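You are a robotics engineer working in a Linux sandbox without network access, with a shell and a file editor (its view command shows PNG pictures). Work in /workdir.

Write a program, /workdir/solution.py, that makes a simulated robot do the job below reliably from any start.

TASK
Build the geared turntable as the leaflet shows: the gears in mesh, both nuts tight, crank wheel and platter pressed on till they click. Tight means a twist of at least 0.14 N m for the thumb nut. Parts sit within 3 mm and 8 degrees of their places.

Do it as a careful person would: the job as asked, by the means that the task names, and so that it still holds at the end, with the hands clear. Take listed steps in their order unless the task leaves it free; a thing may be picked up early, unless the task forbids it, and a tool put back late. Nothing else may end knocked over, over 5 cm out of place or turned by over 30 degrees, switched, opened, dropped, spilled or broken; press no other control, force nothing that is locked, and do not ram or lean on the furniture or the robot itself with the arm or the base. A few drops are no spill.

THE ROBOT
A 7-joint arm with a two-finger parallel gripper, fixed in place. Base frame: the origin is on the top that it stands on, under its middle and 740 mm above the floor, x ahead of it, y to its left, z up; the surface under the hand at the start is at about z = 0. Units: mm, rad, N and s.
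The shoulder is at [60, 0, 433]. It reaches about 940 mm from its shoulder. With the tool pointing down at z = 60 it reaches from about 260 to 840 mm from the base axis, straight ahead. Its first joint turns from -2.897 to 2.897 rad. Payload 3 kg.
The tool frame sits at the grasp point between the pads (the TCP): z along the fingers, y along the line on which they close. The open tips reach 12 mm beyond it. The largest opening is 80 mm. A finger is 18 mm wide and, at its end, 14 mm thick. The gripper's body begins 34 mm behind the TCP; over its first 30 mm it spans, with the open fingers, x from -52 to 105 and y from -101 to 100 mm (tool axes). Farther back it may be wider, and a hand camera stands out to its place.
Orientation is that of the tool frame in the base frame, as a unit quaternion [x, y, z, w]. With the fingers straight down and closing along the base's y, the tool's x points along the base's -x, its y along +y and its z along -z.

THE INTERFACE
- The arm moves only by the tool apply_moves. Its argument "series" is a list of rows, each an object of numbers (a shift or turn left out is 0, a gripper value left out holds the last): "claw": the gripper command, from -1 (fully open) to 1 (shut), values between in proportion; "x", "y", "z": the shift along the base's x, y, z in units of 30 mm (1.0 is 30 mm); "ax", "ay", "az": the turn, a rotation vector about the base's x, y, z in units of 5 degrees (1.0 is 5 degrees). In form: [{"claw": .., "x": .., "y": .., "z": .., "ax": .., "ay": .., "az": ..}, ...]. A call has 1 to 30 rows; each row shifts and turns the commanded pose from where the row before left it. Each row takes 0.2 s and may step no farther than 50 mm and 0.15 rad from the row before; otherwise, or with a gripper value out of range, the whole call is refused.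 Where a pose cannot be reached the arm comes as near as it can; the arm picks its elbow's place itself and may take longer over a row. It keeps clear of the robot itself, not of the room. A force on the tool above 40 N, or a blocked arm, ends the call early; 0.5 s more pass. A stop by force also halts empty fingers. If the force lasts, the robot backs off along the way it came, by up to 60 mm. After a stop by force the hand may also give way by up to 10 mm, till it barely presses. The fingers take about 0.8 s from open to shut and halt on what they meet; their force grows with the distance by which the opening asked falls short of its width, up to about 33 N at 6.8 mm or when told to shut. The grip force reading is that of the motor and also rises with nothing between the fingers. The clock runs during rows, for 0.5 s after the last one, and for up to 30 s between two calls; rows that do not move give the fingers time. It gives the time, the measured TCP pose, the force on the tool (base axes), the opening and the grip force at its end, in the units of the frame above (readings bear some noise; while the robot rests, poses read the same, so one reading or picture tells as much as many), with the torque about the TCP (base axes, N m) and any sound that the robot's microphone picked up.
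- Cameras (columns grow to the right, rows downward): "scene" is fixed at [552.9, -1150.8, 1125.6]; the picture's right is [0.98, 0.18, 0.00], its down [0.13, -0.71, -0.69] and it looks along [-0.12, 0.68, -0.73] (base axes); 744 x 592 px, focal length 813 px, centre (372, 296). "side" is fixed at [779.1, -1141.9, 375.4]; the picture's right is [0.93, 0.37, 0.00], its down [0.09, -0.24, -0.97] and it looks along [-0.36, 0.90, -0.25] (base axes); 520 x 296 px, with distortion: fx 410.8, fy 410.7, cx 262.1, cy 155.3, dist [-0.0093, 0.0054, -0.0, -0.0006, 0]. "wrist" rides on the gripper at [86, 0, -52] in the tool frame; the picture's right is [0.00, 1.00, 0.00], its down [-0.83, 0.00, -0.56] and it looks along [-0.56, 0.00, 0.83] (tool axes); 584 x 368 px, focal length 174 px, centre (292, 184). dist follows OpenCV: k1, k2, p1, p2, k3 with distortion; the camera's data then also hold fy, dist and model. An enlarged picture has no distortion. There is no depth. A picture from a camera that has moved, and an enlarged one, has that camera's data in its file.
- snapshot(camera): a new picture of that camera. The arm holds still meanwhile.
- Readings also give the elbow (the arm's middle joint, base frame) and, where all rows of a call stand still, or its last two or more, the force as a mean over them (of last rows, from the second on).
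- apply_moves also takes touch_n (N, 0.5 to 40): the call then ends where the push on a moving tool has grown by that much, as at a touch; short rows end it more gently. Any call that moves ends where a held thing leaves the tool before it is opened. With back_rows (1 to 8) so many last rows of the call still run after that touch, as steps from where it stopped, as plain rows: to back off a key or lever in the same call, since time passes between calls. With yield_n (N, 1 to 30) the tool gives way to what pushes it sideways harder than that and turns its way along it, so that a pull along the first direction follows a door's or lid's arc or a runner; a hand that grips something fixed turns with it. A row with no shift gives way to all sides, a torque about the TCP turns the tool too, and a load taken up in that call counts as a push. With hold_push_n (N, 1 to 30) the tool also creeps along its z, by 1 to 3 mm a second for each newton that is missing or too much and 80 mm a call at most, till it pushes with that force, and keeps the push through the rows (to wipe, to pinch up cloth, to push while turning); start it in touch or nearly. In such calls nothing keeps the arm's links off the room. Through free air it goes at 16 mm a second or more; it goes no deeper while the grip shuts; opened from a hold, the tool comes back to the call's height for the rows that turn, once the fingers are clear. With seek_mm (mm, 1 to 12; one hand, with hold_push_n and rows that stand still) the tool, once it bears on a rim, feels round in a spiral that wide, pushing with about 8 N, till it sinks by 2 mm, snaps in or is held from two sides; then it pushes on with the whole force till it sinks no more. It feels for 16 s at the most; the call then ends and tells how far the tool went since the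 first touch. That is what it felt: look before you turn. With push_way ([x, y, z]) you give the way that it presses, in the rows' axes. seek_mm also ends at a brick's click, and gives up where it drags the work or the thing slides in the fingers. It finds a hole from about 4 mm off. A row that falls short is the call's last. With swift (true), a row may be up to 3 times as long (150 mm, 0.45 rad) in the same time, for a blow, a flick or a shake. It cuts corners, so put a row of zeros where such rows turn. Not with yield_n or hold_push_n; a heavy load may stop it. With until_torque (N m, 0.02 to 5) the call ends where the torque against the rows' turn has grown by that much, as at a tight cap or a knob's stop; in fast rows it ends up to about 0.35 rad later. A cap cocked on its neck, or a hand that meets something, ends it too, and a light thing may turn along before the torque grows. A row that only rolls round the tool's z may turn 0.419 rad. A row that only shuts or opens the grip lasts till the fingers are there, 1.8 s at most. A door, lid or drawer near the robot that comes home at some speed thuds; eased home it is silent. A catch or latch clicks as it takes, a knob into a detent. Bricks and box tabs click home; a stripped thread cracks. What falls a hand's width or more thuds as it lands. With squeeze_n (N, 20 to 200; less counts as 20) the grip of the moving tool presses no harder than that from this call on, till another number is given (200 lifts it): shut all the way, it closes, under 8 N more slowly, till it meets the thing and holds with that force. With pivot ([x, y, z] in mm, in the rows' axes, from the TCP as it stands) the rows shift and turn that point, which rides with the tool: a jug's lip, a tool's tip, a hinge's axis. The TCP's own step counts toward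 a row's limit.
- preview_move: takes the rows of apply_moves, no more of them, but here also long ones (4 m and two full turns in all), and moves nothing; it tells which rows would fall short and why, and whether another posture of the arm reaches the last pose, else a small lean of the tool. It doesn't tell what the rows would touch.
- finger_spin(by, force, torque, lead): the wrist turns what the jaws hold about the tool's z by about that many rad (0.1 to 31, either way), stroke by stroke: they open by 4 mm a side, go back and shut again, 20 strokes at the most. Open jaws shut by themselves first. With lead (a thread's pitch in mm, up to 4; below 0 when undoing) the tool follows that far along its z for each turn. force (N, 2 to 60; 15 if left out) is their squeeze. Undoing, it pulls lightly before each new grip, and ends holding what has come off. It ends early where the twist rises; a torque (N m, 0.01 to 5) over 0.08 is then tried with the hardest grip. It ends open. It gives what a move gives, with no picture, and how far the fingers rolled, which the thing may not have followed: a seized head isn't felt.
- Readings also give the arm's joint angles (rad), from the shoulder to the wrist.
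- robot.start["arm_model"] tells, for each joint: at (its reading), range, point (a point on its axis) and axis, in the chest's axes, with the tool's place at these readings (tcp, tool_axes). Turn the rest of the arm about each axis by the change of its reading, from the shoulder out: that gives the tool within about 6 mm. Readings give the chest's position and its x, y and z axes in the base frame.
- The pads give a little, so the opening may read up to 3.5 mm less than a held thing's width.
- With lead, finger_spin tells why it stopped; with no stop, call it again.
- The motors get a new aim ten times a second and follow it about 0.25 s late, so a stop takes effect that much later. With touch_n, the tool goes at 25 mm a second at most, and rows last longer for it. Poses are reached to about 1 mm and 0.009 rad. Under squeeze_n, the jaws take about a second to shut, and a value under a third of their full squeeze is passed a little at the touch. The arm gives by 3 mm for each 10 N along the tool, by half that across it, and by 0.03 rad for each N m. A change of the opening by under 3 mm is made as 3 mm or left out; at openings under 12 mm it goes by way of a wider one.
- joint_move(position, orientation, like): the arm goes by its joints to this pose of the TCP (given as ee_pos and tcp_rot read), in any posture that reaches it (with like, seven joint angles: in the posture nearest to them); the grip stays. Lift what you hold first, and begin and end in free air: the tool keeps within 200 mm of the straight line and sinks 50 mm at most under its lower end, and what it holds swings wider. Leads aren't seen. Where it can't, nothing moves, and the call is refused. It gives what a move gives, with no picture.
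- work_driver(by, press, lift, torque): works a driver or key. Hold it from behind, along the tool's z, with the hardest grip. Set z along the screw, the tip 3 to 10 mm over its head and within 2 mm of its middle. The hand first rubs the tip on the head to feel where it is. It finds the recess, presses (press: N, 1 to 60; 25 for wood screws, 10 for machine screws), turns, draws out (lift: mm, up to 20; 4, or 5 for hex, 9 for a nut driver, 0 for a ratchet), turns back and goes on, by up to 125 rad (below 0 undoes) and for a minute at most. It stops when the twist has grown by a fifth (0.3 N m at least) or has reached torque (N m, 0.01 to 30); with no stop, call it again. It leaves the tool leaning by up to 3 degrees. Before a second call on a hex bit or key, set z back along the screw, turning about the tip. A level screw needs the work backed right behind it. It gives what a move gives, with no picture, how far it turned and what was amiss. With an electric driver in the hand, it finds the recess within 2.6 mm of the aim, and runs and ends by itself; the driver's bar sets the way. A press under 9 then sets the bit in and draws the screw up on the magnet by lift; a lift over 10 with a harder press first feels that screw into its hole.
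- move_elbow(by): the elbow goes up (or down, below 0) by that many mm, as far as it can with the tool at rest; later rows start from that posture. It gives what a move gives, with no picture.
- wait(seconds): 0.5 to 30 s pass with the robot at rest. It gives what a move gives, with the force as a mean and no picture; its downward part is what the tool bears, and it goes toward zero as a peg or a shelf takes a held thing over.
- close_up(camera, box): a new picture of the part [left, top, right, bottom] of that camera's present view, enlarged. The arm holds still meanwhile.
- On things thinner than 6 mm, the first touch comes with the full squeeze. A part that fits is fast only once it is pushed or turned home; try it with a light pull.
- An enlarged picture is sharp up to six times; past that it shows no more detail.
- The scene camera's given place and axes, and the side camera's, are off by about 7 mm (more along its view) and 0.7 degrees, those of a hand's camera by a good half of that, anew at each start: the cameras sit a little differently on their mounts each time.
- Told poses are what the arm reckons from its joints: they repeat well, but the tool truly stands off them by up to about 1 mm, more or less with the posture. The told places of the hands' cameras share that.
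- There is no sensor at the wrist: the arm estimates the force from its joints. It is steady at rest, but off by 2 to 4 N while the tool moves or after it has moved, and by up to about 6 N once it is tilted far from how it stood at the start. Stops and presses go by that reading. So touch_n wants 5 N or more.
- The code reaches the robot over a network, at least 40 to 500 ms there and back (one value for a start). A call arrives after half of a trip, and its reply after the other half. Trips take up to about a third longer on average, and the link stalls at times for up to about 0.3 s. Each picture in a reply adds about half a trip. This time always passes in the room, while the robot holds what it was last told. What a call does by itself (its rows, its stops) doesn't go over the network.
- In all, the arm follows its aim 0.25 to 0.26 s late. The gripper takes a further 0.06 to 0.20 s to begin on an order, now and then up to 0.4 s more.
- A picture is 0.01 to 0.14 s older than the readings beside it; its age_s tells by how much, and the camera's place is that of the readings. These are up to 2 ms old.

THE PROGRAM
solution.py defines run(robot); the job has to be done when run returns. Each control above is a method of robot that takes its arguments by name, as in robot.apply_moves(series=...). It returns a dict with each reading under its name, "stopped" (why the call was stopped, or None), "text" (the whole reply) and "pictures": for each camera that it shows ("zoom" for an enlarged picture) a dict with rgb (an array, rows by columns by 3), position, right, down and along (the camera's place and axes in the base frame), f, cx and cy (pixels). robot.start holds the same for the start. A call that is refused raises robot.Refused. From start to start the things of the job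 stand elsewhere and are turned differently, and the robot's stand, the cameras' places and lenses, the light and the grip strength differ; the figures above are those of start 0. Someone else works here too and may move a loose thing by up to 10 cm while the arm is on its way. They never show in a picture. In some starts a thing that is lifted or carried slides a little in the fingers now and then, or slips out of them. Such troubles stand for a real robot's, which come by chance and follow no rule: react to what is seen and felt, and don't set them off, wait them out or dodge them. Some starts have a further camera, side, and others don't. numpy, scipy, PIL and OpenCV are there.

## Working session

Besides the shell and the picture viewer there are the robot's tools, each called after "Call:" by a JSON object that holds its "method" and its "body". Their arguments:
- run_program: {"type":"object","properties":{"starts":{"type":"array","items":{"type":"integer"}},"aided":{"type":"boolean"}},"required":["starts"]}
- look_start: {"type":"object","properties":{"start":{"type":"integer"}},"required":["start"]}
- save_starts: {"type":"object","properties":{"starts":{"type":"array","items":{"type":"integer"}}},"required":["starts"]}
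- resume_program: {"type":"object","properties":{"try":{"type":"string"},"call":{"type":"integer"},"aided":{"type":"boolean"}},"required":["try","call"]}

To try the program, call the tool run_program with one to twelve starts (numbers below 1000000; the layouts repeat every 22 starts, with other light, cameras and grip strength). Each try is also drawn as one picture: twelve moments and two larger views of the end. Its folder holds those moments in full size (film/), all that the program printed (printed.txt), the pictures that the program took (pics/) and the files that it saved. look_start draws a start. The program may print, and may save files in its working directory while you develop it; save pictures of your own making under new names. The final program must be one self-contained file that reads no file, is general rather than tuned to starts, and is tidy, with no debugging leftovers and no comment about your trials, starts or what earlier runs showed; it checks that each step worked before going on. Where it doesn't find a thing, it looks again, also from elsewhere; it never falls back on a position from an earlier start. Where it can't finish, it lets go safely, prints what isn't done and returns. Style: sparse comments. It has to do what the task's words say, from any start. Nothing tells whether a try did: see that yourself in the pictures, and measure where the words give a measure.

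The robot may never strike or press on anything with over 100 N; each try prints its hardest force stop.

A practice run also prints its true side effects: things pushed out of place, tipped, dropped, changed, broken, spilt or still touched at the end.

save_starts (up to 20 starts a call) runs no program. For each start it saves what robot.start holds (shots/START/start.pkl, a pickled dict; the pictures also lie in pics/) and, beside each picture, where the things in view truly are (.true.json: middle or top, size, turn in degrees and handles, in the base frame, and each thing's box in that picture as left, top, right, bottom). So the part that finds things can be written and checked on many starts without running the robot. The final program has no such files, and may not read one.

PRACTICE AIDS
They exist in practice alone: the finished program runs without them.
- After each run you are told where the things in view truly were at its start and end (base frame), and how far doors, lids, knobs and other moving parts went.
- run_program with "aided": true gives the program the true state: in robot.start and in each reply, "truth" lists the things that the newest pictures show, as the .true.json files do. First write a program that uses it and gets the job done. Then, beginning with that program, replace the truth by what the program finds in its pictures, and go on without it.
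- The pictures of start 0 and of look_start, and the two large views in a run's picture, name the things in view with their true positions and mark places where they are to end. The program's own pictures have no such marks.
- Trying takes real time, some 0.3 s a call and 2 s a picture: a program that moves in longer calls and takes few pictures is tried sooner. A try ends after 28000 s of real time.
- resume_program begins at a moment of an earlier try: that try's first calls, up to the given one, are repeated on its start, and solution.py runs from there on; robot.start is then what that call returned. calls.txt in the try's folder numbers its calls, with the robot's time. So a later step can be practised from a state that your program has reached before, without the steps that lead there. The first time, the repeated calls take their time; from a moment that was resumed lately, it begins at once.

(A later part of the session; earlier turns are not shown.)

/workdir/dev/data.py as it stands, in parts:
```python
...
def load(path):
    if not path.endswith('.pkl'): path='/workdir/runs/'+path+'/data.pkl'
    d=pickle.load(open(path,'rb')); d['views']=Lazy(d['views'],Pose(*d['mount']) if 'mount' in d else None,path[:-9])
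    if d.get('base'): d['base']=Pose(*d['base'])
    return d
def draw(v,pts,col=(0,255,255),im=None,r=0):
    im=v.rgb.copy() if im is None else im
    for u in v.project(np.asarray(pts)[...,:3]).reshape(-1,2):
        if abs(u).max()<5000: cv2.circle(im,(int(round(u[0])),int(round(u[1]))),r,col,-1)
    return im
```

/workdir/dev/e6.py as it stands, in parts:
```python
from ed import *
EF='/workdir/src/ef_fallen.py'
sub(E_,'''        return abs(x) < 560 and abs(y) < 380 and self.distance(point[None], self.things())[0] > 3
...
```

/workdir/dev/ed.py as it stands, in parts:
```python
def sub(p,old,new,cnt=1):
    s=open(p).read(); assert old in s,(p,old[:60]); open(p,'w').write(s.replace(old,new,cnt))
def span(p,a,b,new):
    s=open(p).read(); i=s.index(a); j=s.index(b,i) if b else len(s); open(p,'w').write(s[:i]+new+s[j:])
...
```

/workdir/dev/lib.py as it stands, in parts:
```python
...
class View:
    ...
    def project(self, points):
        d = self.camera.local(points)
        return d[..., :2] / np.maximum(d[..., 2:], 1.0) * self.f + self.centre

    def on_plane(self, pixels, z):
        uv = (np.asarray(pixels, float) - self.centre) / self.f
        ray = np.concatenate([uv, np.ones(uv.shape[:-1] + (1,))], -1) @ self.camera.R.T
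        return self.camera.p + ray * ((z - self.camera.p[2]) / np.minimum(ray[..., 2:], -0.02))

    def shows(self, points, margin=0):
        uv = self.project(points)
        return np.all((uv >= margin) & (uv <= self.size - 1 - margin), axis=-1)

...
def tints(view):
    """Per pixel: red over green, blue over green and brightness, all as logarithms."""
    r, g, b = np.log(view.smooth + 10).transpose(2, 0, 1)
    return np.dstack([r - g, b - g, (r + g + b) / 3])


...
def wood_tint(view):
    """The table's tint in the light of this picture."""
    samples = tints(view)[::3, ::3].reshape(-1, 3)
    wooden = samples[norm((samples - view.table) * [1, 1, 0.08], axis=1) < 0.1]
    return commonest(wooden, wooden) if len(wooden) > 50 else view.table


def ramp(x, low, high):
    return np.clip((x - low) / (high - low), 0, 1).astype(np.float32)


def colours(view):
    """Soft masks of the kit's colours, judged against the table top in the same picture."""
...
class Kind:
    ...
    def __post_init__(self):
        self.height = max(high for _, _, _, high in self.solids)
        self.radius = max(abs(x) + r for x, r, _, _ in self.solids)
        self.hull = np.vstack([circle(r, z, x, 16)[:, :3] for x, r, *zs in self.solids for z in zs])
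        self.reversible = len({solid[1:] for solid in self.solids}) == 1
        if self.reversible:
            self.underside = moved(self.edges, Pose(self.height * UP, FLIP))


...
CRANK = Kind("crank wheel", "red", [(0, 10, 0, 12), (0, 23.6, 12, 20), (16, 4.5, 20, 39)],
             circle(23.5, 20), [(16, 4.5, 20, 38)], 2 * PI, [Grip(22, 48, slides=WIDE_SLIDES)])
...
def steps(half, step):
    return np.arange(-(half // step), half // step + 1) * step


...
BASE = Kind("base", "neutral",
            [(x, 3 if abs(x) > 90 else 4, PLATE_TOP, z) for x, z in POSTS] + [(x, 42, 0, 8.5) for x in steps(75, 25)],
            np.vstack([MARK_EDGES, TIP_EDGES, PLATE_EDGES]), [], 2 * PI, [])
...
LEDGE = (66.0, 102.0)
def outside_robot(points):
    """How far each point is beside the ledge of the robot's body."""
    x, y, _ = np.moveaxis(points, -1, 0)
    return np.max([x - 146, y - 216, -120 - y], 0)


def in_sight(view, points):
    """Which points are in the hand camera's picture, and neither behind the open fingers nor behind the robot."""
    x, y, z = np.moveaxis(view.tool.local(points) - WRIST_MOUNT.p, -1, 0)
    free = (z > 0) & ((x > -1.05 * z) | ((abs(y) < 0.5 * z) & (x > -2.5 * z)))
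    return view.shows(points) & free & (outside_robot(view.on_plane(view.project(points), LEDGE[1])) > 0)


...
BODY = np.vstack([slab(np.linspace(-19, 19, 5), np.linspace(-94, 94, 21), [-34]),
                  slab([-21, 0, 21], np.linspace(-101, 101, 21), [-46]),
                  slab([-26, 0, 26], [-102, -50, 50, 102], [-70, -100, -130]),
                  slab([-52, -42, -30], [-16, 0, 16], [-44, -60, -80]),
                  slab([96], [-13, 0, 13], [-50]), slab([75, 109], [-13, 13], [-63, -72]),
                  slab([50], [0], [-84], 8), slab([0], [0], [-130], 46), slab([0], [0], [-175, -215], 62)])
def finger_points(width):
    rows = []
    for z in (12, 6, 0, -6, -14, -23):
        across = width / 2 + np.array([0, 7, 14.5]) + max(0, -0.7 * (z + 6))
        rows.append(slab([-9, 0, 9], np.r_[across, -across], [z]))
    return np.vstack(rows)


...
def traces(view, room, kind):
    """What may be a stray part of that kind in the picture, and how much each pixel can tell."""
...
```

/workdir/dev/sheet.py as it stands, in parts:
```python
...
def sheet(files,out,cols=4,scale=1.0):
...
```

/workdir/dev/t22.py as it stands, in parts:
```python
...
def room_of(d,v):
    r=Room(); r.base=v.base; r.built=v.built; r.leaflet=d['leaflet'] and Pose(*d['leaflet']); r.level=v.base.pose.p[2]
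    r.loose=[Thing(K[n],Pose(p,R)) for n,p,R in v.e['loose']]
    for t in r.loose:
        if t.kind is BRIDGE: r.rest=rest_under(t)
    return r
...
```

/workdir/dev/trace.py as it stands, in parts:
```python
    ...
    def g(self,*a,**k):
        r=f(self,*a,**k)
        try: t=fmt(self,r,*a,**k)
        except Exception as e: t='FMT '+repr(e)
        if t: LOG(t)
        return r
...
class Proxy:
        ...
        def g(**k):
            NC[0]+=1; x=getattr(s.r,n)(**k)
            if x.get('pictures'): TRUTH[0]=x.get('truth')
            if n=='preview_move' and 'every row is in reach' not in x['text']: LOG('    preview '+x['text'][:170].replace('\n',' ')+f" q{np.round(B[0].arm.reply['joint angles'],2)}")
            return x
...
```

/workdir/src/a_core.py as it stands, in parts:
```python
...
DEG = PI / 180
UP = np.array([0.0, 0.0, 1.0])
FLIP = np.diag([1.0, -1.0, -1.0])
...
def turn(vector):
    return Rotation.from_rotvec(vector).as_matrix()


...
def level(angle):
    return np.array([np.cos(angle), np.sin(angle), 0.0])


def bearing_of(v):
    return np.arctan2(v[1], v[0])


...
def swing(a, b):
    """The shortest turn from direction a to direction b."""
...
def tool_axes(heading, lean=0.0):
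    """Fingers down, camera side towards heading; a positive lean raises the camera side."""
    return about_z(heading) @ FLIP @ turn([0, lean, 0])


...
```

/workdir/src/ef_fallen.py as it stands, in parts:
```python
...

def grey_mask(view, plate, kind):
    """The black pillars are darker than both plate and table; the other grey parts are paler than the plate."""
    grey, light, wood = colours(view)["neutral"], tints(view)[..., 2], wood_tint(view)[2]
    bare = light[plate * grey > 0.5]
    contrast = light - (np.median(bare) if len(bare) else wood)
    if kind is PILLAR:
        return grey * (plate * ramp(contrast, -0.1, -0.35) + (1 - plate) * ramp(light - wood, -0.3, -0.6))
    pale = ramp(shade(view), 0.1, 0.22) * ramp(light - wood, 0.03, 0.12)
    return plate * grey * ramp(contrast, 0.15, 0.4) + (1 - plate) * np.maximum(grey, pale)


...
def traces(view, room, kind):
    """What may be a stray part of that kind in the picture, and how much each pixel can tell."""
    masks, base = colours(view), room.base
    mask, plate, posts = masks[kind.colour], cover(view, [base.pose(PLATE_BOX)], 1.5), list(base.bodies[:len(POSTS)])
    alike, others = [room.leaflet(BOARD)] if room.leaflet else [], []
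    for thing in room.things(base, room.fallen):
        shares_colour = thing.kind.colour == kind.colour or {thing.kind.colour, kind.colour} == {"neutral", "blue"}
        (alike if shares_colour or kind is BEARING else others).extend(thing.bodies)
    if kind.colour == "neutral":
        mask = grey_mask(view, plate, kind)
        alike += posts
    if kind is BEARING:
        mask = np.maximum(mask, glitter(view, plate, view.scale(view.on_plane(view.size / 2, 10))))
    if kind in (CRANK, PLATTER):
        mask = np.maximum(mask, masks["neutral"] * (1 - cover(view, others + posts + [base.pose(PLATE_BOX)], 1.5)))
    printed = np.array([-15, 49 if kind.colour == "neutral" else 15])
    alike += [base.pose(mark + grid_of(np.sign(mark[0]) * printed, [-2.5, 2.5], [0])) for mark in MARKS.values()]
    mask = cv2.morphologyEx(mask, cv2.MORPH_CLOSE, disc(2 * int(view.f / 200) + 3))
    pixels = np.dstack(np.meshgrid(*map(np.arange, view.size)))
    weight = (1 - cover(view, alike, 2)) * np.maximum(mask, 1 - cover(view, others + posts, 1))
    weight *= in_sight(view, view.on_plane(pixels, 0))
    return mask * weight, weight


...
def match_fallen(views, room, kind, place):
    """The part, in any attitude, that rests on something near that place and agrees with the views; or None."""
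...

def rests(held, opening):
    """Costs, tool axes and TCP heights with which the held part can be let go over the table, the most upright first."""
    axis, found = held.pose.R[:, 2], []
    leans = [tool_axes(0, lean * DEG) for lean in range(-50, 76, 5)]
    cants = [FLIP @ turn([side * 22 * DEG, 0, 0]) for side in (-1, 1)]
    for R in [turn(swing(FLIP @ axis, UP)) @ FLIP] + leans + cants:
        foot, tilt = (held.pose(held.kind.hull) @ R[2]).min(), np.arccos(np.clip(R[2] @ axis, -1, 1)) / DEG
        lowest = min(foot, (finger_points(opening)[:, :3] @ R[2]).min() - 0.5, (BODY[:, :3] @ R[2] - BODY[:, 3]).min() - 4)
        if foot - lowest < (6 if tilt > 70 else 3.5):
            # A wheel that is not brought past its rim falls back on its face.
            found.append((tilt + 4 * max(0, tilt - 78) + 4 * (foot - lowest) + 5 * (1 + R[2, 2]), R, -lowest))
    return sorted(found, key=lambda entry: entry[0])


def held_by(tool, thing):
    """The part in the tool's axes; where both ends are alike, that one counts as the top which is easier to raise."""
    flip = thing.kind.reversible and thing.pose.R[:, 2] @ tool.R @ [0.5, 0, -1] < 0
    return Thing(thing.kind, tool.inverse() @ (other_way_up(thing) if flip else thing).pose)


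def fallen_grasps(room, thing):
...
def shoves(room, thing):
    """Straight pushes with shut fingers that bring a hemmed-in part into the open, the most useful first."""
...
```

```bash
cd /workdir && cat dev/ed.py dev/lg.py dev/t22.py dev/t41.py dev/data.py; ls dev; ls; python3 dev/lg.py 043 'FAILED|built;'
```

```text
def sub(p,old,new,cnt=1):
    s=open(p).read(); assert old in s,(p,old[:60]); open(p,'w').write(s.replace(old,new,cnt))
def span(p,a,b,new):
    s=open(p).read(); i=s.index(a); j=s.index(b,i) if b else len(s); open(p,'w').write(s[:i]+new+s[j:])
A,B_,C,D,E_,F,G,H=['/workdir/src/'+n for n in 'a_core.py b_view.py c_parts.py d_site.py e_plan.py f_bench.py g_build.py h_run.py'.split()]
import sys,re
run=sys.argv[1]; pat=sys.argv[2] if len(sys.argv)>2 else 'TROUBLE'
lo,hi=(map(int,sys.argv[3].split('-')) if len(sys.argv)>3 else (0,1e9))
for l in open(f'/workdir/runs/{run}/log.txt'):
    l=re.sub(r",? ?'stops so far': '[^']*'","",l.rstrip())
    if re.search(r"\S+/\S+  None \{\}",l): continue
    l=l.replace('it sank and bears again, or is held from two sides','sank').replace("'the tool went since the first touch': ",'').replace('the twist at the wrist rose to the torque asked for','twist').replace('the torque grew by the amount asked','torque')
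    m=re.match(r'\[(\d+) c(\d+)',l)
    if m and lo<=int(m[2])<=hi and re.search(pat,l): print(re.sub(' +',' ',l)[:190])
from data import *
import time
def room_of(d,v):
    r=Room(); r.base=v.base; r.built=v.built; r.leaflet=d['leaflet'] and Pose(*d['leaflet']); r.level=v.base.pose.p[2]
    r.loose=[Thing(K[n],Pose(p,R)) for n,p,R in v.e['loose']]
    for t in r.loose:
        if t.kind is BRIDGE: r.rest=rest_under(t)
    return r
if __name__=='__main__':
  for run,kind,lo,hi in (('030_start4',LONG_SPACER,95,177),('030_start7',DOUBLE_GEAR,156,346)):
    d=load(run); V=d['views']
    for i in range(lo,hi):
        if V.es[i]['tag']!='scan': continue
        v=V[i]; r=room_of(d,v); t=time.time(); s=strays(v,r,kind)
        print(run,i,v.tag,v.tool.p.round(),[p.round() for p in s],f'{time.time()-t:.1f}s',len(r.loose))
    print([ (e['name'],e['centre'],e['tilt'],e['yaw']) for e in V[hi-1].truth or [] if kind.name in e['name']])
from t22 import *
def mk(kind,mid,ax,yaw=0):
    R=turn(swing(UP,unit(ax)))@about_z(yaw); return placed(kind,np.array(mid,float),R)
cases=[('037_start22',329,mk(PILLAR,[534.4,-202.9,6.2],[-.48,.88,0])),('037_start24',317,mk(BRIDGE,[619.9,183.3,2.9],UP,-125*DEG)),('037_start38',415,mk(BRIDGE,[104,533.6,2.2],UP,38*DEG)),
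 ('037_start27',392,mk(PLATTER,[643.3,-13.5,11.6],[.07,-.02,-1])),('037_start27',392,mk(DOUBLE_GEAR,[643.3,-13.5,8.5],[.0,-.0,-1])),('037_start27',392,mk(NUT,[643.3,-13.5,5.5],[.0,-.0,-1]))]
for run,i,th in cases:
    d=load(run); v=d['views'][i]; r=room_of(d,v); r.loose=[t for t in r.loose if t.distance(th.middle)>3]
    if not r.rest:
        b=[e for e in d['views'].es if any(l[0]=='bridge' for l in e['loose'])][0]; r.rest=rest_under([Thing(BRIDGE,Pose(p,R)) for n,p,R in b['loose'] if n=='bridge'][0])
    r.fallen=th; bl=r.base.pose
    t=time.time(); g=next(fallen_grasps(r,th),None); t1=time.time()-t
    print(run,th.kind.name,bl.local(th.middle).round(),f'{t1:.0f}s',end=' ')
    if g:
        h=held_by(g.pose,th); c,R,z=rests(h,g.opening)[0]
        print('grasp',g.pose.p,'camz',g.pose.R[2,0].round(2),g.grip.width,'held',h.pose.p,'rest',c,np.degrees(np.arccos(R[2]@h.pose.R[:,2])),np.degrees(np.arccos(-R[2,2])),z)
        b=Bench.__new__(Bench); b.room=r; r.fallen=None; b.held=h; b.grasp=g; b.arm=type('A',(),{})(); b.arm.aim=g.way[0]
        t=time.time(); dn=next(b.settings()); print('   setting',dn.pose.p,(dn.pose@h.pose).tilt/DEG,f'{time.time()-t:.0f}s')
    else:
        t=time.time(); s=next(shoves(r,th),None); print('shove',s and (bl.local(s.pose.p).round(),(s.shift@bl.R).round(),(s.pose.R[:,0]@bl.R).round(2)),f'{time.time()-t:.0f}s')
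        if s:
            th2=Thing(th.kind,th.pose.shifted(s.shift-4*unit(s.shift))); r.fallen=th2; g=next(fallen_grasps(r,th2),None); print('   after',g and bl.local(g.pose.p).round())
import sys; sys.path.insert(0,'/workdir/dev')
from lib import *
import pickle,json,glob
from sheet import sheet
np.set_printoptions(precision=2,suppress=True,linewidth=200)
K={k.name:k for k in SMALL_KINDS+[BRIDGE]}
class Lazy:
    def __init__(s,es,mount,path=None):
        s.es,s.mount,s.table=es,mount,None
        from PIL import Image
        s.table=table_tint(View(dict(rgb=np.array(Image.open(path+'/pics/000_wrist.png').convert('RGB')),f=1,cx=0,cy=0),None)) if path and glob.glob(path+'/pics/000_wrist.png') else None
    def __len__(s): return len(s.es)
    def tags(s,*t): return [i for i,e in enumerate(s.es) if e['tag'] in t]
    def __getitem__(s,i):
        e=s.es[i]; mount=s.mount
        tool=None if e['tool'] is None else Pose(*e['tool'])
        cam=Pose(*e['cam']) if tool is None or mount is None else tool@mount
        v=View(dict(rgb=cv2.imdecode(e['rgb'],1),f=e['f'],cx=e['cx'],cy=e['cy']),cam,tool,e.get('width',80),s.table); v.tag=e['tag']; v.e=e; v.truth=e.get('truth')
        v.held=e.get('held') and Thing(K[e['held'][0]],Pose(*e['held'][1:]))
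        v.base=e.get('base') and Thing(BASE,Pose(*e['base'])); v.built=[Thing(K[n],Pose(p,R)) for n,p,R in e.get('built',[])]
        return v
def load(path):
    if not path.endswith('.pkl'): path='/workdir/runs/'+path+'/data.pkl'
    d=pickle.load(open(path,'rb')); d['views']=Lazy(d['views'],Pose(*d['mount']) if 'mount' in d else None,path[:-9])
    if d.get('base'): d['base']=Pose(*d['base'])
    return d
def draw(v,pts,col=(0,255,255),im=None,r=0):
    im=v.rgb.copy() if im is None else im
    for u in v.project(np.asarray(pts)[...,:3]).reshape(-1,2):
        if abs(u).max()<5000: cv2.circle(im,(int(round(u[0])),int(round(u[1]))),r,col,-1)
    return im
build.py
cases.pkl
cases.py
collect.py
cs.py
data.py
e1.py
e2.py
e3.py
e4.py
e5.py
e6.py
ed.py
exp1.py
exp2.py
exp3.py
exp4.py
exp5.py
exp6.py
exp7.py
exp8.py
exp9.py
fix0.npy
fix1.npy
keep.py
leaf.py
lg.py
lib.py
m1.py
m2.py
m3.py
main1.py
main2.py
main3.py
main4.py
main5.py
main6.py
rests.pkl
rests2.pkl
s1.py
sheet.py
st.py
state.py
t1.py
t10.py
t11.py
t12.py
t13.py
t14.py
t15.py
t16.py
t17.py
t18.py
t19.py
t2.py
t20.py
t21.py
t22.py
t23.py
t24.py
t25.py
t26.py
t27.py
t28.py
t29.py
t3.py
t30.py
t31.py
t32.py
t33.py
t34.py
t35.py
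t36.py
t37.py
t38.py
t39.py
t4.py
t40.py
t41.py
t42.py
t43.py
t5.py
t6.py
t7.py
t8.py
t9.py
trace.py
vis0.py
x_post.py
dev
pics
runs
shots
solution.py
src
start0Traceback (most recent call last):
  File "/workdir/dev/lg.py", line 4, in <module>
    for l in open(f'/workdir/runs/{run}/log.txt'):
             ~~~~^^^^^^^^^^^^^^^^^^^^^^^^^^^^^^^^
FileNotFoundError: [Errno 2] No such file or directory: '/workdir/runs/043/log.txt'
```

```bash
cd /workdir && cp -r src /tmp/src_v41 && cat dev/s1.py && cat src/b_view.py && python3 dev/lg.py 043_start65 'TROUBLE|DROP|TRUE|examine|EXAM' | tail -20; python3 dev/s1.py /tmp/a.png 3 1 043_start65:306,307,308,309,317,318
```

```text
from data import *
import sys
ims=[]
for a in sys.argv[4:]:
    run,idx=a.split(':'); d=load(run); V=d['views']
    ims+=[V[int(i)].rgb for i in idx.split(',')]
sheet(ims,sys.argv[1],int(sys.argv[2]),float(sys.argv[3]))


# ---------------------------------------------------------------- pictures

WRIST_MOUNT = Pose(np.array([86.3, 0.0, -52.0]),
                   np.array([[0, -0.8271, -0.5621], [1, 0, 0], [0, -0.5621, 0.8271]]))


class View:
    """A picture with the pose of its camera (axes: right, down, along)."""

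    def __init__(self, picture, camera, tool=None, width=80.0, table=None):
        self.rgb = picture["rgb"]
        self.f = picture["f"]
        self.centre = np.array([picture["cx"], picture["cy"]]) - 0.5
        self.size = np.array(self.rgb.shape[1::-1])
        self.camera, self.tool, self.width = camera, tool, width
        self.smooth = cv2.GaussianBlur(self.rgb.astype(np.float32), (0, 0), 0.8)
        self.tone = 20 * np.sqrt(self.smooth + 6)
        self.table = table_tint(self) if table is None else table

    def project(self, points):
        d = self.camera.local(points)
        return d[..., :2] / np.maximum(d[..., 2:], 1.0) * self.f + self.centre

    def on_plane(self, pixels, z):
        uv = (np.asarray(pixels, float) - self.centre) / self.f
        ray = np.concatenate([uv, np.ones(uv.shape[:-1] + (1,))], -1) @ self.camera.R.T
        return self.camera.p + ray * ((z - self.camera.p[2]) / np.minimum(ray[..., 2:], -0.02))

    def shows(self, points, margin=0):
        uv = self.project(points)
        return np.all((uv >= margin) & (uv <= self.size - 1 - margin), axis=-1)

    def scale(self, point):
        """Pixels per mm at that point."""
        return self.f / max(self.camera.local(point)[2], 1.0)

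    def shrunk(self, factor):
        cx, cy = factor * (self.centre + 0.5)
        rgb = cv2.resize(self.rgb, None, fx=factor, fy=factor, interpolation=cv2.INTER_AREA)
        return View(dict(rgb=rgb, f=factor * self.f, cx=cx, cy=cy), self.camera, self.tool, self.width, self.table)


def sample(image, pixels):
    """Values of an image at any array of pixel places; zero outside."""
    flat = pixels.reshape(-1, 2).astype(np.float32)
    grid = np.pad(flat, ((0, -len(flat) % 1024), (0, 0))).reshape(-1, 1024, 2)
    values = cv2.remap(image, grid[..., 0], grid[..., 1], cv2.INTER_LINEAR)
    return values.reshape((-1,) + image.shape[2:])[:len(flat)].reshape(pixels.shape[:-1] + image.shape[2:])


def fixed_view(picture):
    u, _, vt = np.linalg.svd(np.array([picture[k] for k in ("right", "down", "along")]).T)
    return View(picture, Pose(np.array(picture["position"], float), u @ vt))


def tints(view):
    """Per pixel: red over green, blue over green and brightness, all as logarithms."""
    r, g, b = np.log(view.smooth + 10).transpose(2, 0, 1)
    return np.dstack([r - g, b - g, (r + g + b) / 3])


def commonest(samples, some):
    middle = np.median(some, axis=0)
    for _ in range(3):
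        near = samples[norm((samples - middle) * [1, 1, 0.2], axis=1) < 0.1]
        middle = np.median(near, axis=0) if len(near) else middle
    return middle


def table_tint(view):
    """The table's tint under this camera's colour cast: the warmest that covers much of a wide view."""
    samples = tints(view)[::3, ::3].reshape(-1, 3)
    samples = samples[samples[:, 2] > samples[:, 2].mean() - 0.8]
    order = np.argsort(samples[:, 0] - samples[:, 1])
    return commonest(samples, samples[order[int(0.8 * len(order)):int(0.93 * len(order))]])


def wood_tint(view):
    """The table's tint in the light of this picture."""
    samples = tints(view)[::3, ::3].reshape(-1, 3)
    wooden = samples[norm((samples - view.table) * [1, 1, 0.08], axis=1) < 0.1]
    return commonest(wooden, wooden) if len(wooden) > 50 else view.table


def ramp(x, low, high):
    return np.clip((x - low) / (high - low), 0, 1).astype(np.float32)


def colours(view):
    """Soft masks of the kit's colours, judged against the table top in the same picture."""
    if not hasattr(view, "masks"):
        u, v, light = (tints(view) - wood_tint(view)).transpose(2, 0, 1)
        red = ramp(u, 0.14, 0.3) * ramp(u + v, 0.08, 0.28)
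        green = ramp(u, -0.3, -0.5) * ramp(v, 0.3, 0.15)
        blue = ramp(v, 0.42, 0.62)
        gold = ramp(v, -0.16, -0.32) * (1 - red) * (1 - green)
        plain = (1 - red) * (1 - green) * (1 - blue) * (1 - gold)
        neutral = plain * np.maximum(ramp(light, -0.6, -0.95), ramp(v - u, 0.17, 0.3))
        view.masks = dict(red=red, green=green, blue=blue, gold=gold, neutral=neutral, wood=plain - neutral)
    return view.masks


class Eyes:
    """Takes pictures; the hand camera's mount is corrected once it has been calibrated."""

    def __init__(self, robot, arm):
        self.robot, self.arm = robot, arm
        self.mount = WRIST_MOUNT
        self.wrist = View(robot.start["pictures"]["wrist"], None)
        self.fixed = {name: fixed_view(p) for name, p in robot.start["pictures"].items() if name != "wrist"}

    def look(self, points=None):
        """A picture from the hand, enlarged so that it just holds these points."""
        whole = self.wrist
        whole.camera, low, high = self.arm.pose @ self.mount, np.zeros(2), whole.size
        if points is not None:
            uv = whole.project(points) + 0.5
            low, high = np.clip(uv.min(0), 0, whole.size), np.clip(uv.max(0), 0, whole.size)
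            half = np.maximum(high - low, whole.size / 6) / 2
            middle = np.clip((low + high) / 2, half, whole.size - half)
            low, high = middle - half, middle + half
        reply = self.robot.close_up(camera="wrist", box=[int(round(v)) for v in (*low, *high)])
        return View(reply["pictures"]["zoom"], whole.camera, self.arm.pose, self.arm.width, whole.table)


def box_around(p, radius, low, high):
    return np.array([(p[0] + radius * np.cos(a), p[1] + radius * np.sin(a), z)
                     for a in np.arange(8) * PI / 4 for z in (low, high)])


# ---------------------------------------------------------------- edges

def circle(radius, z, x=0.0, count=None):
    """Edge samples: each row holds a point and the edge's direction there."""
    a = np.linspace(0, 2 * PI, count or int(np.clip(5 * radius, 16, 72)), endpoint=False)
    c, s, o = np.cos(a), np.sin(a), np.zeros_like(a)
    return np.stack([x + radius * c, radius * s, z + o, -s, c, o], 1)


def polygon(corners, step, corner=1.5):
    rows = []
    for a, b in zip(corners, np.roll(corners, -1, 0)):
        length = norm(b - a)
        inset = min(0.25, corner / length)
        count = int(max(1, round(length / step)))
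        rows += [np.r_[a + s * (b - a), unit(b - a)] for s in (np.linspace(inset, 1 - inset, count) if count > 1 else [0.5])]
    return np.array(rows)


def rectangle(middle, a, b, step, corner=1.5):
    return polygon(middle + np.array([(-a, -b, 0), (a, -b, 0), (a, b, 0), (-a, b, 0)]), step, corner)


def moved(edges, pose):
    return np.hstack([pose(edges[:, :3]), edges[:, 3:] @ pose.R.T])


def image_edges(view, edges):
    """Pixel places and unit normals of edge samples."""
    uv = view.project(edges[..., :3])
    t = view.project(edges[..., :3] + 0.05 * edges[..., 3:]) - uv
    t /= np.maximum(norm(t, axis=-1)[..., None], 1e-9)
    return uv, np.stack([t[..., 1], -t[..., 0]], -1)


def grain(view):
    if not hasattr(view, "noise"):
        view.noise = float(np.median(norm(np.diff(view.tone[::2], axis=1), axis=2))) + 0.15
    return view.noise


def nearest_edges(view, edges, reach):
    """Searches across each edge sample; gives the places found, the normals and which ones are sound."""
    uv, n = image_edges(view, edges)
    offsets = np.arange(-reach - 1, reach + 1.01, 0.5)
    line = uv[:, None] + n[:, None] * offsets[None, :, None]
    profile = sum(sample(view.tone, line + k * n[:, None, ::-1] * (1, -1)) for k in (-1.5, 0, 1.5)) / 3
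    slope, offsets = norm(profile[:, 2:] - profile[:, :-2], axis=2), offsets[1:-1]
    peak = (slope[:, 1:-1] >= slope[:, :-2]) & (slope[:, 1:-1] > slope[:, 2:])
    merit = np.sqrt(slope[:, 1:-1]) * peak * np.exp(-0.5 * (offsets[1:-1] / reach) ** 2)
    i, k = np.arange(len(uv)), np.argmax(merit, 1) + 1
    a, b, c = slope[i, k - 1], slope[i, k], slope[i, k + 1]
    offset = offsets[k] + 0.25 * np.clip((a - c) / np.minimum(a - 2 * b + c, -1e-6), -1, 1)
    sound = peak[i, k - 1] & (b > 2 * grain(view)) & view.shows(edges[:, :3], reach + 3)
    return uv + n * offset[:, None], n, sound


def ridges(view, blur):
    """Thin edges as a field of doubled angles, about 1 long on an edge and spread by blur pixels."""
    if not hasattr(view, "thin"):
        gx, gy = (cv2.Sobel(view.tone, cv2.CV_32F, *d, scale=0.125) for d in ((1, 0), (0, 1)))
        a, b = (cv2.GaussianBlur(v.sum(2), (0, 0), 0.7) for v in (gx * gx - gy * gy, 2 * gx * gy))
        power, angle = np.hypot(a, b), np.arctan2(b, a) / 2
        grid, step = np.dstack(np.meshgrid(*map(np.arange, view.size))), np.dstack([np.cos(angle), np.sin(angle)])
        crest = (power >= sample(power, grid + step)) & (power > sample(power, grid - step))
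        view.thin = np.dstack([a, b]) * (crest / (power + (2 * grain(view)) ** 2))[..., None]
    return cv2.GaussianBlur(view.thin.astype(np.float32), (0, 0), blur) * 2.5 * blur


def agreement(view, field, edges, shifts=np.zeros((1, 3))):
    """For each shift, how well the edge samples lie on edges of the picture (0 to about 1)."""
    nx, ny = image_edges(view, edges)[1].T
    found = sample(field, view.project(edges[None, :, :3] + shifts[:, None]))
    return np.clip(found[..., 0] * (nx * nx - ny * ny) + found[..., 1] * 2 * nx * ny, -0.3, 1).mean(1)
[364 c321 v128] TRUE [([454.0, 107.0, 8.0], 0)] count1 [0.9]
[678 c583 v195] DROPPED pillar lift at [706. 79. 108.] base[ 254. -152.]
[678 c583 v195] TROUBLE injected @apply_moves<call<follow<pick<fetch<build
[688 c594 v198] TRUE [([725.0, 95.0, 7.0], 90), ([753.0, 86.0, 18.0], 0)] count1 [0.76]
[702 c606 v204] EXAMINE pillar at [722. 96. 10.] -> [723.6 95.2 6.4] ax[ 0.75 0.66 -0.01] m0.65 Terr[-1.4 0.2 -0.6] y-48 t90
[758 c636 v206] TRUE [([674.0, 71.0, 18.0], 180), ([753.0, 86.0, 18.0], 0)] count2 [0.76, 1.0]
[925 c771 v244] DROPPED thumb nut carry at [438. 239. 92.] base[-12. 11.]
[925 c771 v244] TROUBLE injected @apply_moves<call<follow<line<move<travel<thread_on<build
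[935 c787 v252] TRUE [([358.0, 228.0, 27.0], 180), ([561.0, 289.0, 6.0], 0), ([796.0, 123.0, 6.0], 0)] count2 [0.82, 0.8]
[1007 c848 v269] DROPPED thumb nut carry at [593. 217. 93.] base[142. -12.]
[1007 c848 v269] TROUBLE injected @apply_moves<call<follow<line<move<travel<thread_on<build
[1018 c863 v276] TRUE [([358.0, 228.0, 27.0], 180), ([358.0, 228.0, 62.0], 0), ([646.0, 202.0, 6.0], 0)] count1 [0.83]
[1090 c922 v293] DROPPED crank wheel lift at [204. 181. 72.] base[-247. -44.]
[1090 c922 v293] TROUBLE injected @apply_moves<call<follow<pick<fetch<build
[1101 c942 v305] TRUE [([358.0, 228.0, 27.0], 180), ([168.0, 166.0, 22.0], 40)] count0 []
[1119 c953 v310] EXAMINE crank wheel at [168. 167. 10.] -> None
[1142 c972 v319] EXAMINE crank wheel at [178. 181. 10.] -> None
[1198 c1062 v393] TROUBLE no crank wheel is to be seen @find<line_up<pick<fetch<build
[1204 c1073 v402] TRUE [([358.0, 228.0, 27.0], 180), ([168.0, 166.0, 22.0], 40)] count0 []
[1269 c1174 v483] TROUBLE no crank wheel is to be seen @find<line_up<pick<fetch<build
```

View /tmp/a.png

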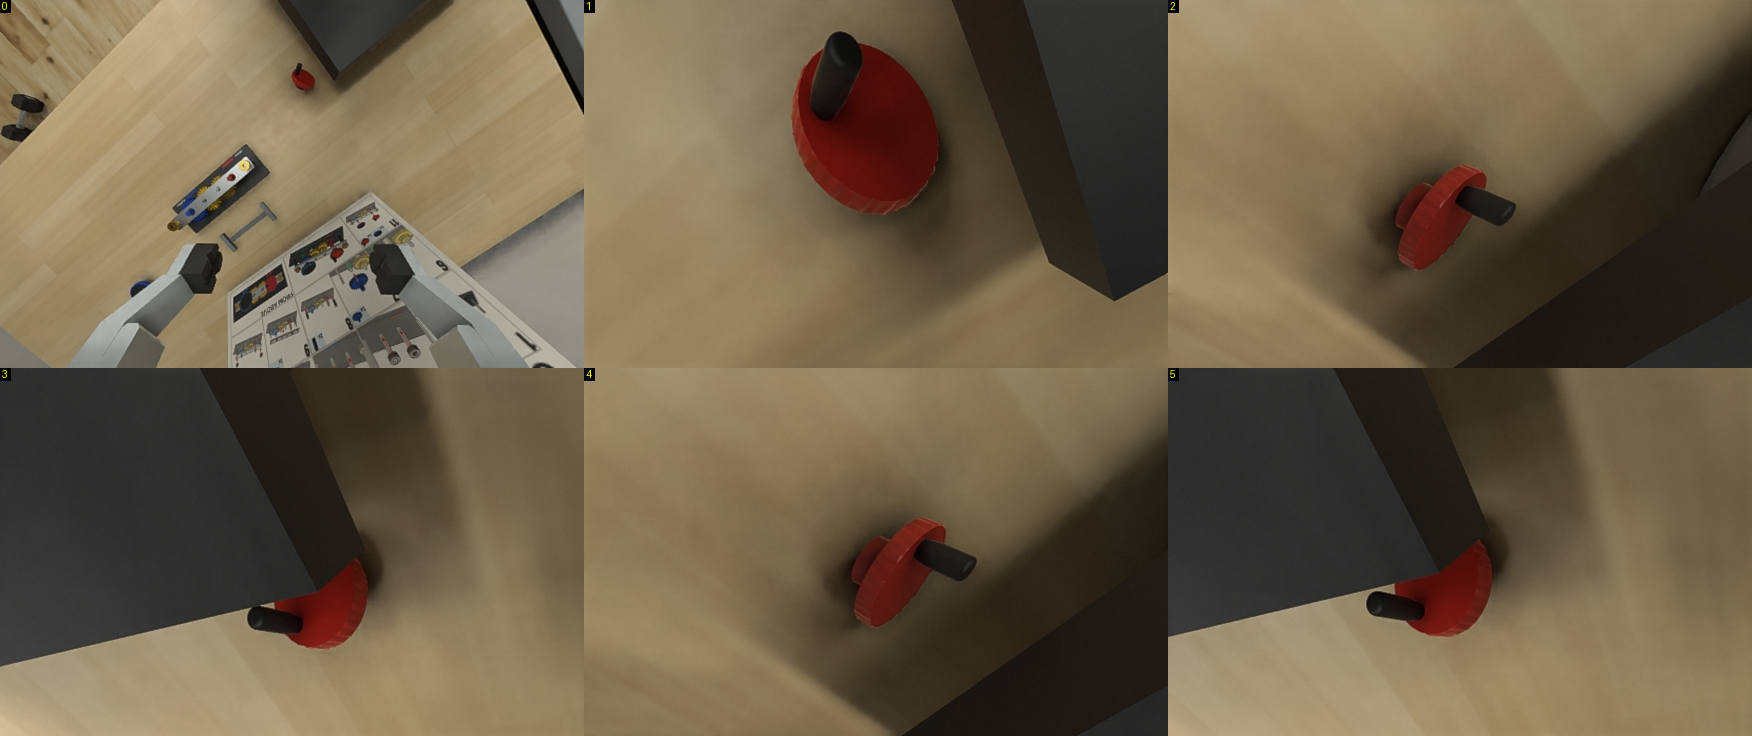

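```bash
cd /workdir && cat > /tmp/p1.py <<'EOF'
import sys; sys.path.insert(0,'/workdir/dev')
from ed import *
EF='/workdir/src/ef_fallen.py'
sub(D,'''    return view.shows(points) & free & (outside_robot(view.on_plane(view.project(points), LEDGE[1])) > 0)
''','''    past = [outside_robot(view.on_plane(view.project(points), height)) > 0 for height in np.linspace(*LEDGE, 3)]
    return view.shows(points) & free & np.all(past, 0)
''')
sub(D,'[(x, 42, 0, 8.5) for x in steps(75, 25)]','[(x, 42, -20, 8.5) for x in steps(75, 25)]')
span(EF,'def rests(','def held_by','''def rests(held, opening):
    """Costs, tool axes and TCP heights with which the held part can be let go over the table, the most upright first."""
    kind, axis, found = held.kind, held.pose.R[:, 2], []
    around = held.pose(kind.hull) - held.pose(kind.balance * UP)
    leans = [tool_axes(0, lean * DEG) for lean in range(-50, 86, 5)]
    cants = [FLIP @ turn([side * 22 * DEG, 0, 0]) for side in (-1, 1)]
    for R in [turn(swing(FLIP @ axis, UP)) @ FLIP] + leans + cants:
        foot, tilt = (held.pose(kind.hull) @ R[2]).min(), np.arccos(np.clip(R[2] @ axis, -1, 1)) / DEG
        lowest = min(foot, (finger_points(opening)[:, :3] @ R[2]).min() - 0.5, (BODY[:, :3] @ R[2] - BODY[:, 3]).min() - 4)
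        drop, toppling = foot - lowest, 0
        if tilt > 55 and kind.radius > 20:
            # A wheel falls on its foot only where its weight has passed the point that it stands on.
            toppling = np.clip(3 - R @ around[np.argmin(around @ R[2])] @ level(bearing_of(R @ axis)), 0, 8) + 10 * (tilt > 88)
        if drop < (16 if tilt > 55 and kind.radius > 20 else 6 if tilt > 70 else 3.5):
            found.append((tilt + 10 * toppling + 3 * drop + 5 * (1 + R[2, 2]), R, -lowest))
    return sorted(found, key=lambda entry: entry[0])


''')
sub(C,'''        self.reversible =''','''        self.balance = np.average([(low + high) / 2 for *_, low, high in self.solids],
                                  weights=[r * r * (high - low) for _, r, low, high in self.solids])
        self.reversible =''')
EOF
python3 /tmp/p1.py; python3 dev/build.py; grep -n "base.bodies\|BASE\|base.kind\|base.middle" src/*.py; cat > /tmp/t1.py <<'EOF'
import sys; sys.path.insert(0,'/workdir/dev')
from t22 import *
d=load('043_start65'); V=d['views']
for idx,pl in (((307,308,309),[168,167,10]),((316,317,318),[178,181,10])):
    vs=[V[i] for i in idx]; r=room_of(d,vs[0]); t=time.time()
    print([v.tool.p.round() for v in vs],[v.camera.p.round() for v in vs])
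    f=match_fallen(vs,r,CRANK,np.array(pl,float)); print(f and (f.middle,f.pose.tilt/DEG,f.pose.R[:,2],f.merit),time.time()-t)
    if f:
        r.fallen=f; t=time.time(); g=next(fallen_grasps(r,f),None); print(g and (g.pose.p,g.pose.R[:,2]),time.time()-t)
        t=time.time(); g=next(shoves(r,f),None); print(g and (g.pose.p,g.shift),time.time()-t)
EOF
python3 /tmp/t1.py; python3 dev/t41.py
```

```text
src/d_site.py:60:BASE = Kind("base", "neutral",
src/e_plan.py:42:        self.base = Thing(BASE, pose)
src/ef_fallen.py:48:    mask, plate, posts = masks[kind.colour], cover(view, [base.pose(PLATE_BOX)], 1.5), list(base.bodies[:len(POSTS)])
[array([216., 240., 137.]), array([226., 232., 137.]), array([205., 247., 137.])] [array([174., 171., 181.]), array([277., 170., 182.]), array([126., 263., 182.])]
(array([169.95, 167.66,  25.7 ]), np.float64(136.45827404559495), array([-0.62, -0.3 , -0.72]), np.float32(0.64337844)) 2.3700146675109863
(array([183.43, 174.38,  42.32]), array([-0.19, -0.16, -0.97])) 18.107216835021973
(array([157.06, 208.86,  16.53]), array([ 37.86, -63.58,   0.  ])) 13.419081687927246
[array([216., 239., 137.]), array([227., 232., 137.]), array([207., 245., 136.])] [array([174., 170., 182.]), array([276., 169., 181.]), array([128., 261., 181.])]
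(array([169.6 , 167.85,  26.37]), np.float64(136.3330146625276), array([-0.64, -0.27, -0.72]), np.float32(0.6542647)) 2.2096059322357178
(array([183.5 , 173.77,  42.96]), array([-0.2 , -0.15, -0.97])) 18.316399574279785
(array([156.89, 208.84,  17.31]), array([ 42.9 , -72.22,   0.  ])) 13.931124448776245
037_start22 pillar [21. 53.  6.] 2s shove (array([-17.,  53.,  14.]), array([114.,   0.,   0.]), array([-0., -1.,  0.])) 1s
   after [139.  51.  17.]
037_start24 bridge [-20.  78.   3.] 1s shove (array([-139.,   57.,   14.]), array([122.,  22.,   0.]), array([-0.18,  0.98,  0.  ])) 0s
   after [95. 99. 16.]
037_start38 bridge [ 1. 74.  3.] 2s shove (array([122.,  59.,  14.]), array([-133.,   17.,    0.]), array([-0.12, -0.99,  0.  ])) 0s
   after [-128.   90.   13.]
037_start27 platter [ 144. -143.   12.] 6s grasp [644.4  -13.85  24.42] camz -0.59 20 held [ 0.14 -0.    3.4 ] rest 88.43252140972929 80.0 59.999999999999986 27.418551283180804
   setting [679.69 -27.28  27.19] 80.0 0s
037_start27 double gear [ 144. -143.    9.] 6s grasp [634.65 -16.02  16.16] camz -0.5 52 held [-8.22  0.    3.78] rest 117.29880916901779 70.00000000000003 80.0 47.569483339289874
   setting [599.43 -32.1   47.34] 70.00000000000001 0s
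037_start27 thumb nut [ 144. -143.    6.] 6s grasp [641.23 -12.37  15.95] camz -0.42 19.2 held [4.23 0.   3.49] rest 120.06846364905682 105.0 50.00000000000001 15.551656215979127
   setting [654.08 -27.48  15.32] 105.0 0s
```

```bash
cd /workdir && cat > /tmp/t2.py <<'EOF'
import sys; sys.path.insert(0,'/workdir/dev')
from t22 import *
d=load('043_start65'); V=d['views']
vs=[V[i] for i in (307,308,309)]; r=room_of(d,vs[0]); ims=[];b=[];c=[]
f=match_fallen(vs,r,CRANK,np.array([168,167,10.]))
for v in vs:
    m,w=traces(v,r,CRANK); ims.append(draw(v,f.pose(CRANK.hull),r=1)); b.append((np.dstack([m,m,1-w])*255).astype(np.uint8))
sheet(ims+b,'/tmp/a.png',3,0.8)
EOF
python3 /tmp/t2.py
```

```text
(no output)
```

View /tmp/a.png

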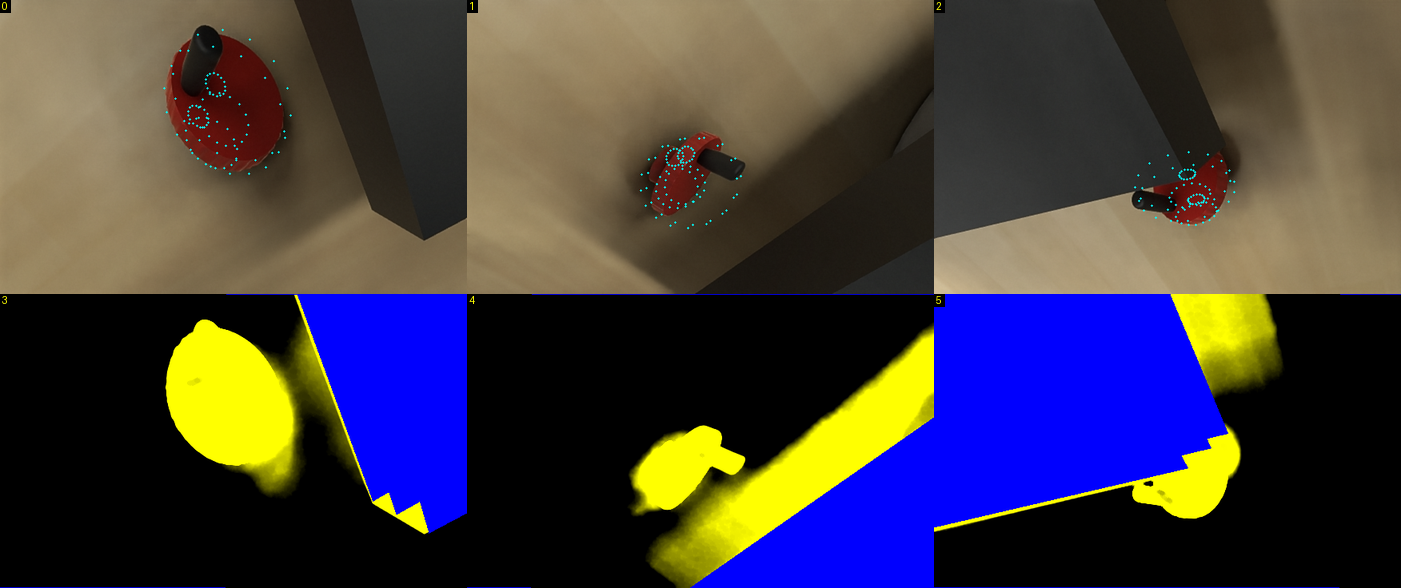

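```bash
cd /workdir && cat > /tmp/p2.py <<'EOF'
import sys; sys.path.insert(0,'/workdir/dev')
from ed import *
EF='/workdir/src/ef_fallen.py'
sub(D,'''height)) > 0 for height in np.linspace(*LEDGE, 3)]''','''height)) > 4 for height in np.linspace(*LEDGE, 4)]''')
sub(EF,'''def grey_mask(view, plate, kind):''','''def colourless(view):
    """Grey and black without the deep shadows, which keep the table's warm tint."""
    u, v, _ = (tints(view) - wood_tint(view)).transpose(2, 0, 1)
    return colours(view)["neutral"] * ramp(v - u, 0.03, 0.14)


def grey_mask(view, plate, kind):''')
sub(EF,'''        return grey * (plate * ramp(contrast, -0.1, -0.35) + (1 - plate) * ramp(light - wood, -0.3, -0.6))
''','''        return plate * grey * ramp(contrast, -0.1, -0.35) + (1 - plate) * colourless(view) * ramp(light - wood, -0.3, -0.6)
''')
sub(EF,'np.maximum(grey, pale)','np.maximum(colourless(view), pale)')
sub(EF,'np.maximum(mask, masks["neutral"] * (1 - cover','np.maximum(mask, colourless(view) * (1 - cover')
EOF
python3 /tmp/p2.py; python3 dev/build.py; python3 /tmp/t2.py; python3 /tmp/t1.py; cat dev/t32.py dev/cs.py dev/cases.py
```

```text
[array([216., 240., 137.]), array([226., 232., 137.]), array([205., 247., 137.])] [array([174., 171., 181.]), array([277., 170., 182.]), array([126., 263., 182.])]
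(array([168.35, 166.05,  22.1 ]), np.float64(38.43878804148724), array([-0.58, -0.22,  0.78]), np.float64(0.9395579132373986)) 2.341522455215454
(array([170.38, 151.19,  38.58]), array([-0.41,  0.36, -0.84])) 7.615798234939575
(array([179.73, 125.75,  17.51]), array([-33.7 , 119.33,   0.  ])) 9.259684562683105
[array([216., 239., 137.]), array([227., 232., 137.]), array([207., 245., 136.])] [array([174., 170., 182.]), array([276., 169., 181.]), array([128., 261., 181.])]
(array([167.99, 165.77,  22.08]), np.float64(38.08038578091999), array([-0.58, -0.2 ,  0.79]), np.float64(0.9402602629103903)) 2.256364583969116
(array([169.9 , 151.26,  38.9 ]), array([-0.4 ,  0.34, -0.85])) 8.044695615768433
(array([179.32, 125.47,  17.49]), array([-33.58, 119.37,   0.  ])) 10.222838163375854
from cs import *
import sys
sel=eval(sys.argv[1])
for k in sel:
    t=T[k]; views,room,kind=case(t); t0=time.time()
    r=match_fallen(views,room,kind,t['place']); tr=t['truth']
    print(k,t['run'][4:],kind.name,f'm{r.merit:.2f} tilt{r.pose.tilt/DEG:.0f}',r.middle.round(),(f"err{(r.middle-tr['centre']).round(1)} T{tr['tilt']}" if tr else 'NEG'),'was',(re.search(r'm-?\d\.\d+',t['txt']) or ['None'])[0],f'{time.time()-t0:.0f}s',flush=True)
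from t22 import *
import re
def case(t):
    V=Lazy(t['es'],t['mount'] and Pose(*t['mount'])); V.table=t['table']; views=[V[i] for i in range(len(V))]
    kind=K[t['name']]; r=room_of(t,views[0]); r.rest=REST[t['run']]+(REST2[t['run']] if kind is BRIDGE else []); return views,r,kind
T=pickle.load(open('/workdir/dev/cases.pkl','rb'))

import os,lib
if not os.path.exists('/workdir/dev/rests.pkl'): pickle.dump({},open('/workdir/dev/rests.pkl','wb'))
_R=pickle.load(open('/workdir/dev/rests.pkl','rb'))
for run in {t['run'] for t in T}-set(_R):
    _R[run]=next((p,R) for e in load(run)['views'].es for n,p,R in e['loose'] if n=='bridge'); pickle.dump(_R,open('/workdir/dev/rests.pkl','wb'))
REST={k:rest_under(Thing(BRIDGE,Pose(*v))) for k,v in _R.items()}
lib.GOOD_OUTLINE=lib.GOOD_OVERLAP=-9

_R=pickle.load(open('/workdir/dev/rests2.pkl','rb')) if os.path.exists('/workdir/dev/rests2.pkl') else {}
for run in {t['run'] for t in T if t['name']=='bridge'}-set(_R):
    _R[run]=next((lambda P:(P.p,P.R))(Pose(*e['tool'])@Pose(*e['held'][1:])) for e in load(run)['views'].es if e.get('held') and e['held'][0]=='bridge'); pickle.dump(_R,open('/workdir/dev/rests2.pkl','wb'))
REST2={k:rest_under(Thing(BRIDGE,Pose(*v))) for k,v in _R.items()}
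from t22 import *
import re,os
def cases(runs):
    out=[]
    for run in runs:
        last=None
        for l in open(f'/workdir/runs/{run}/log.txt'):
            m=re.match(r'\[\d+ c\d+ v(\d+)\] EXAMINE (.*?) at \[(.*?)\] -> (.*)',l)
            if m: out.append((run,int(m[1]),m[2],np.array(m[3].split(),float),m[4]))
    return out
if __name__=='__main__':
    runs=sorted(os.path.basename(r) for r in glob.glob('/workdir/runs/03[567]*')+glob.glob('/workdir/runs/040*'))
    T=[]
    for run in runs:
        cs=cases([run])
        if not cs: continue
        d=load(run); V=d['views']; seen=[]
        for _,v,name,p,txt in cs:
            idx=[i for i in range(v-3,v) if V.es[i]['tag']=='examine']
            tr=[e for i in idx for e in (V.es[i]['truth'] or []) if name in e['name'] and norm((np.array(e['centre'])-p)[:2])<(40 if name!='bridge' else 90)]
            key=(name,tuple((p/15).round()))
            if key in seen or len(idx)<2: continue
            seen.append(key)
            T.append(dict(run=run,name=name,place=p,es=[V.es[i] for i in idx],mount=V.mount and (V.mount.p,V.mount.R),table=V.table,leaflet=d['leaflet'],truth=tr[0] if tr else None,txt=txt))
    pickle.dump(T,open('/workdir/dev/cases.pkl','wb'))
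    print(len(T),sum(t['truth'] is not None for t in T))
    for k,t in enumerate(T):
        if t['truth']: print(k,t['run'],t['name'],t['truth']['centre'],t['truth']['tilt'],re.search(r'm-?\d\.\d+',t['txt'])[0] if 'None' not in t['txt'] else '',end=' | ')
    print(); print(T[0]['truth'])
```

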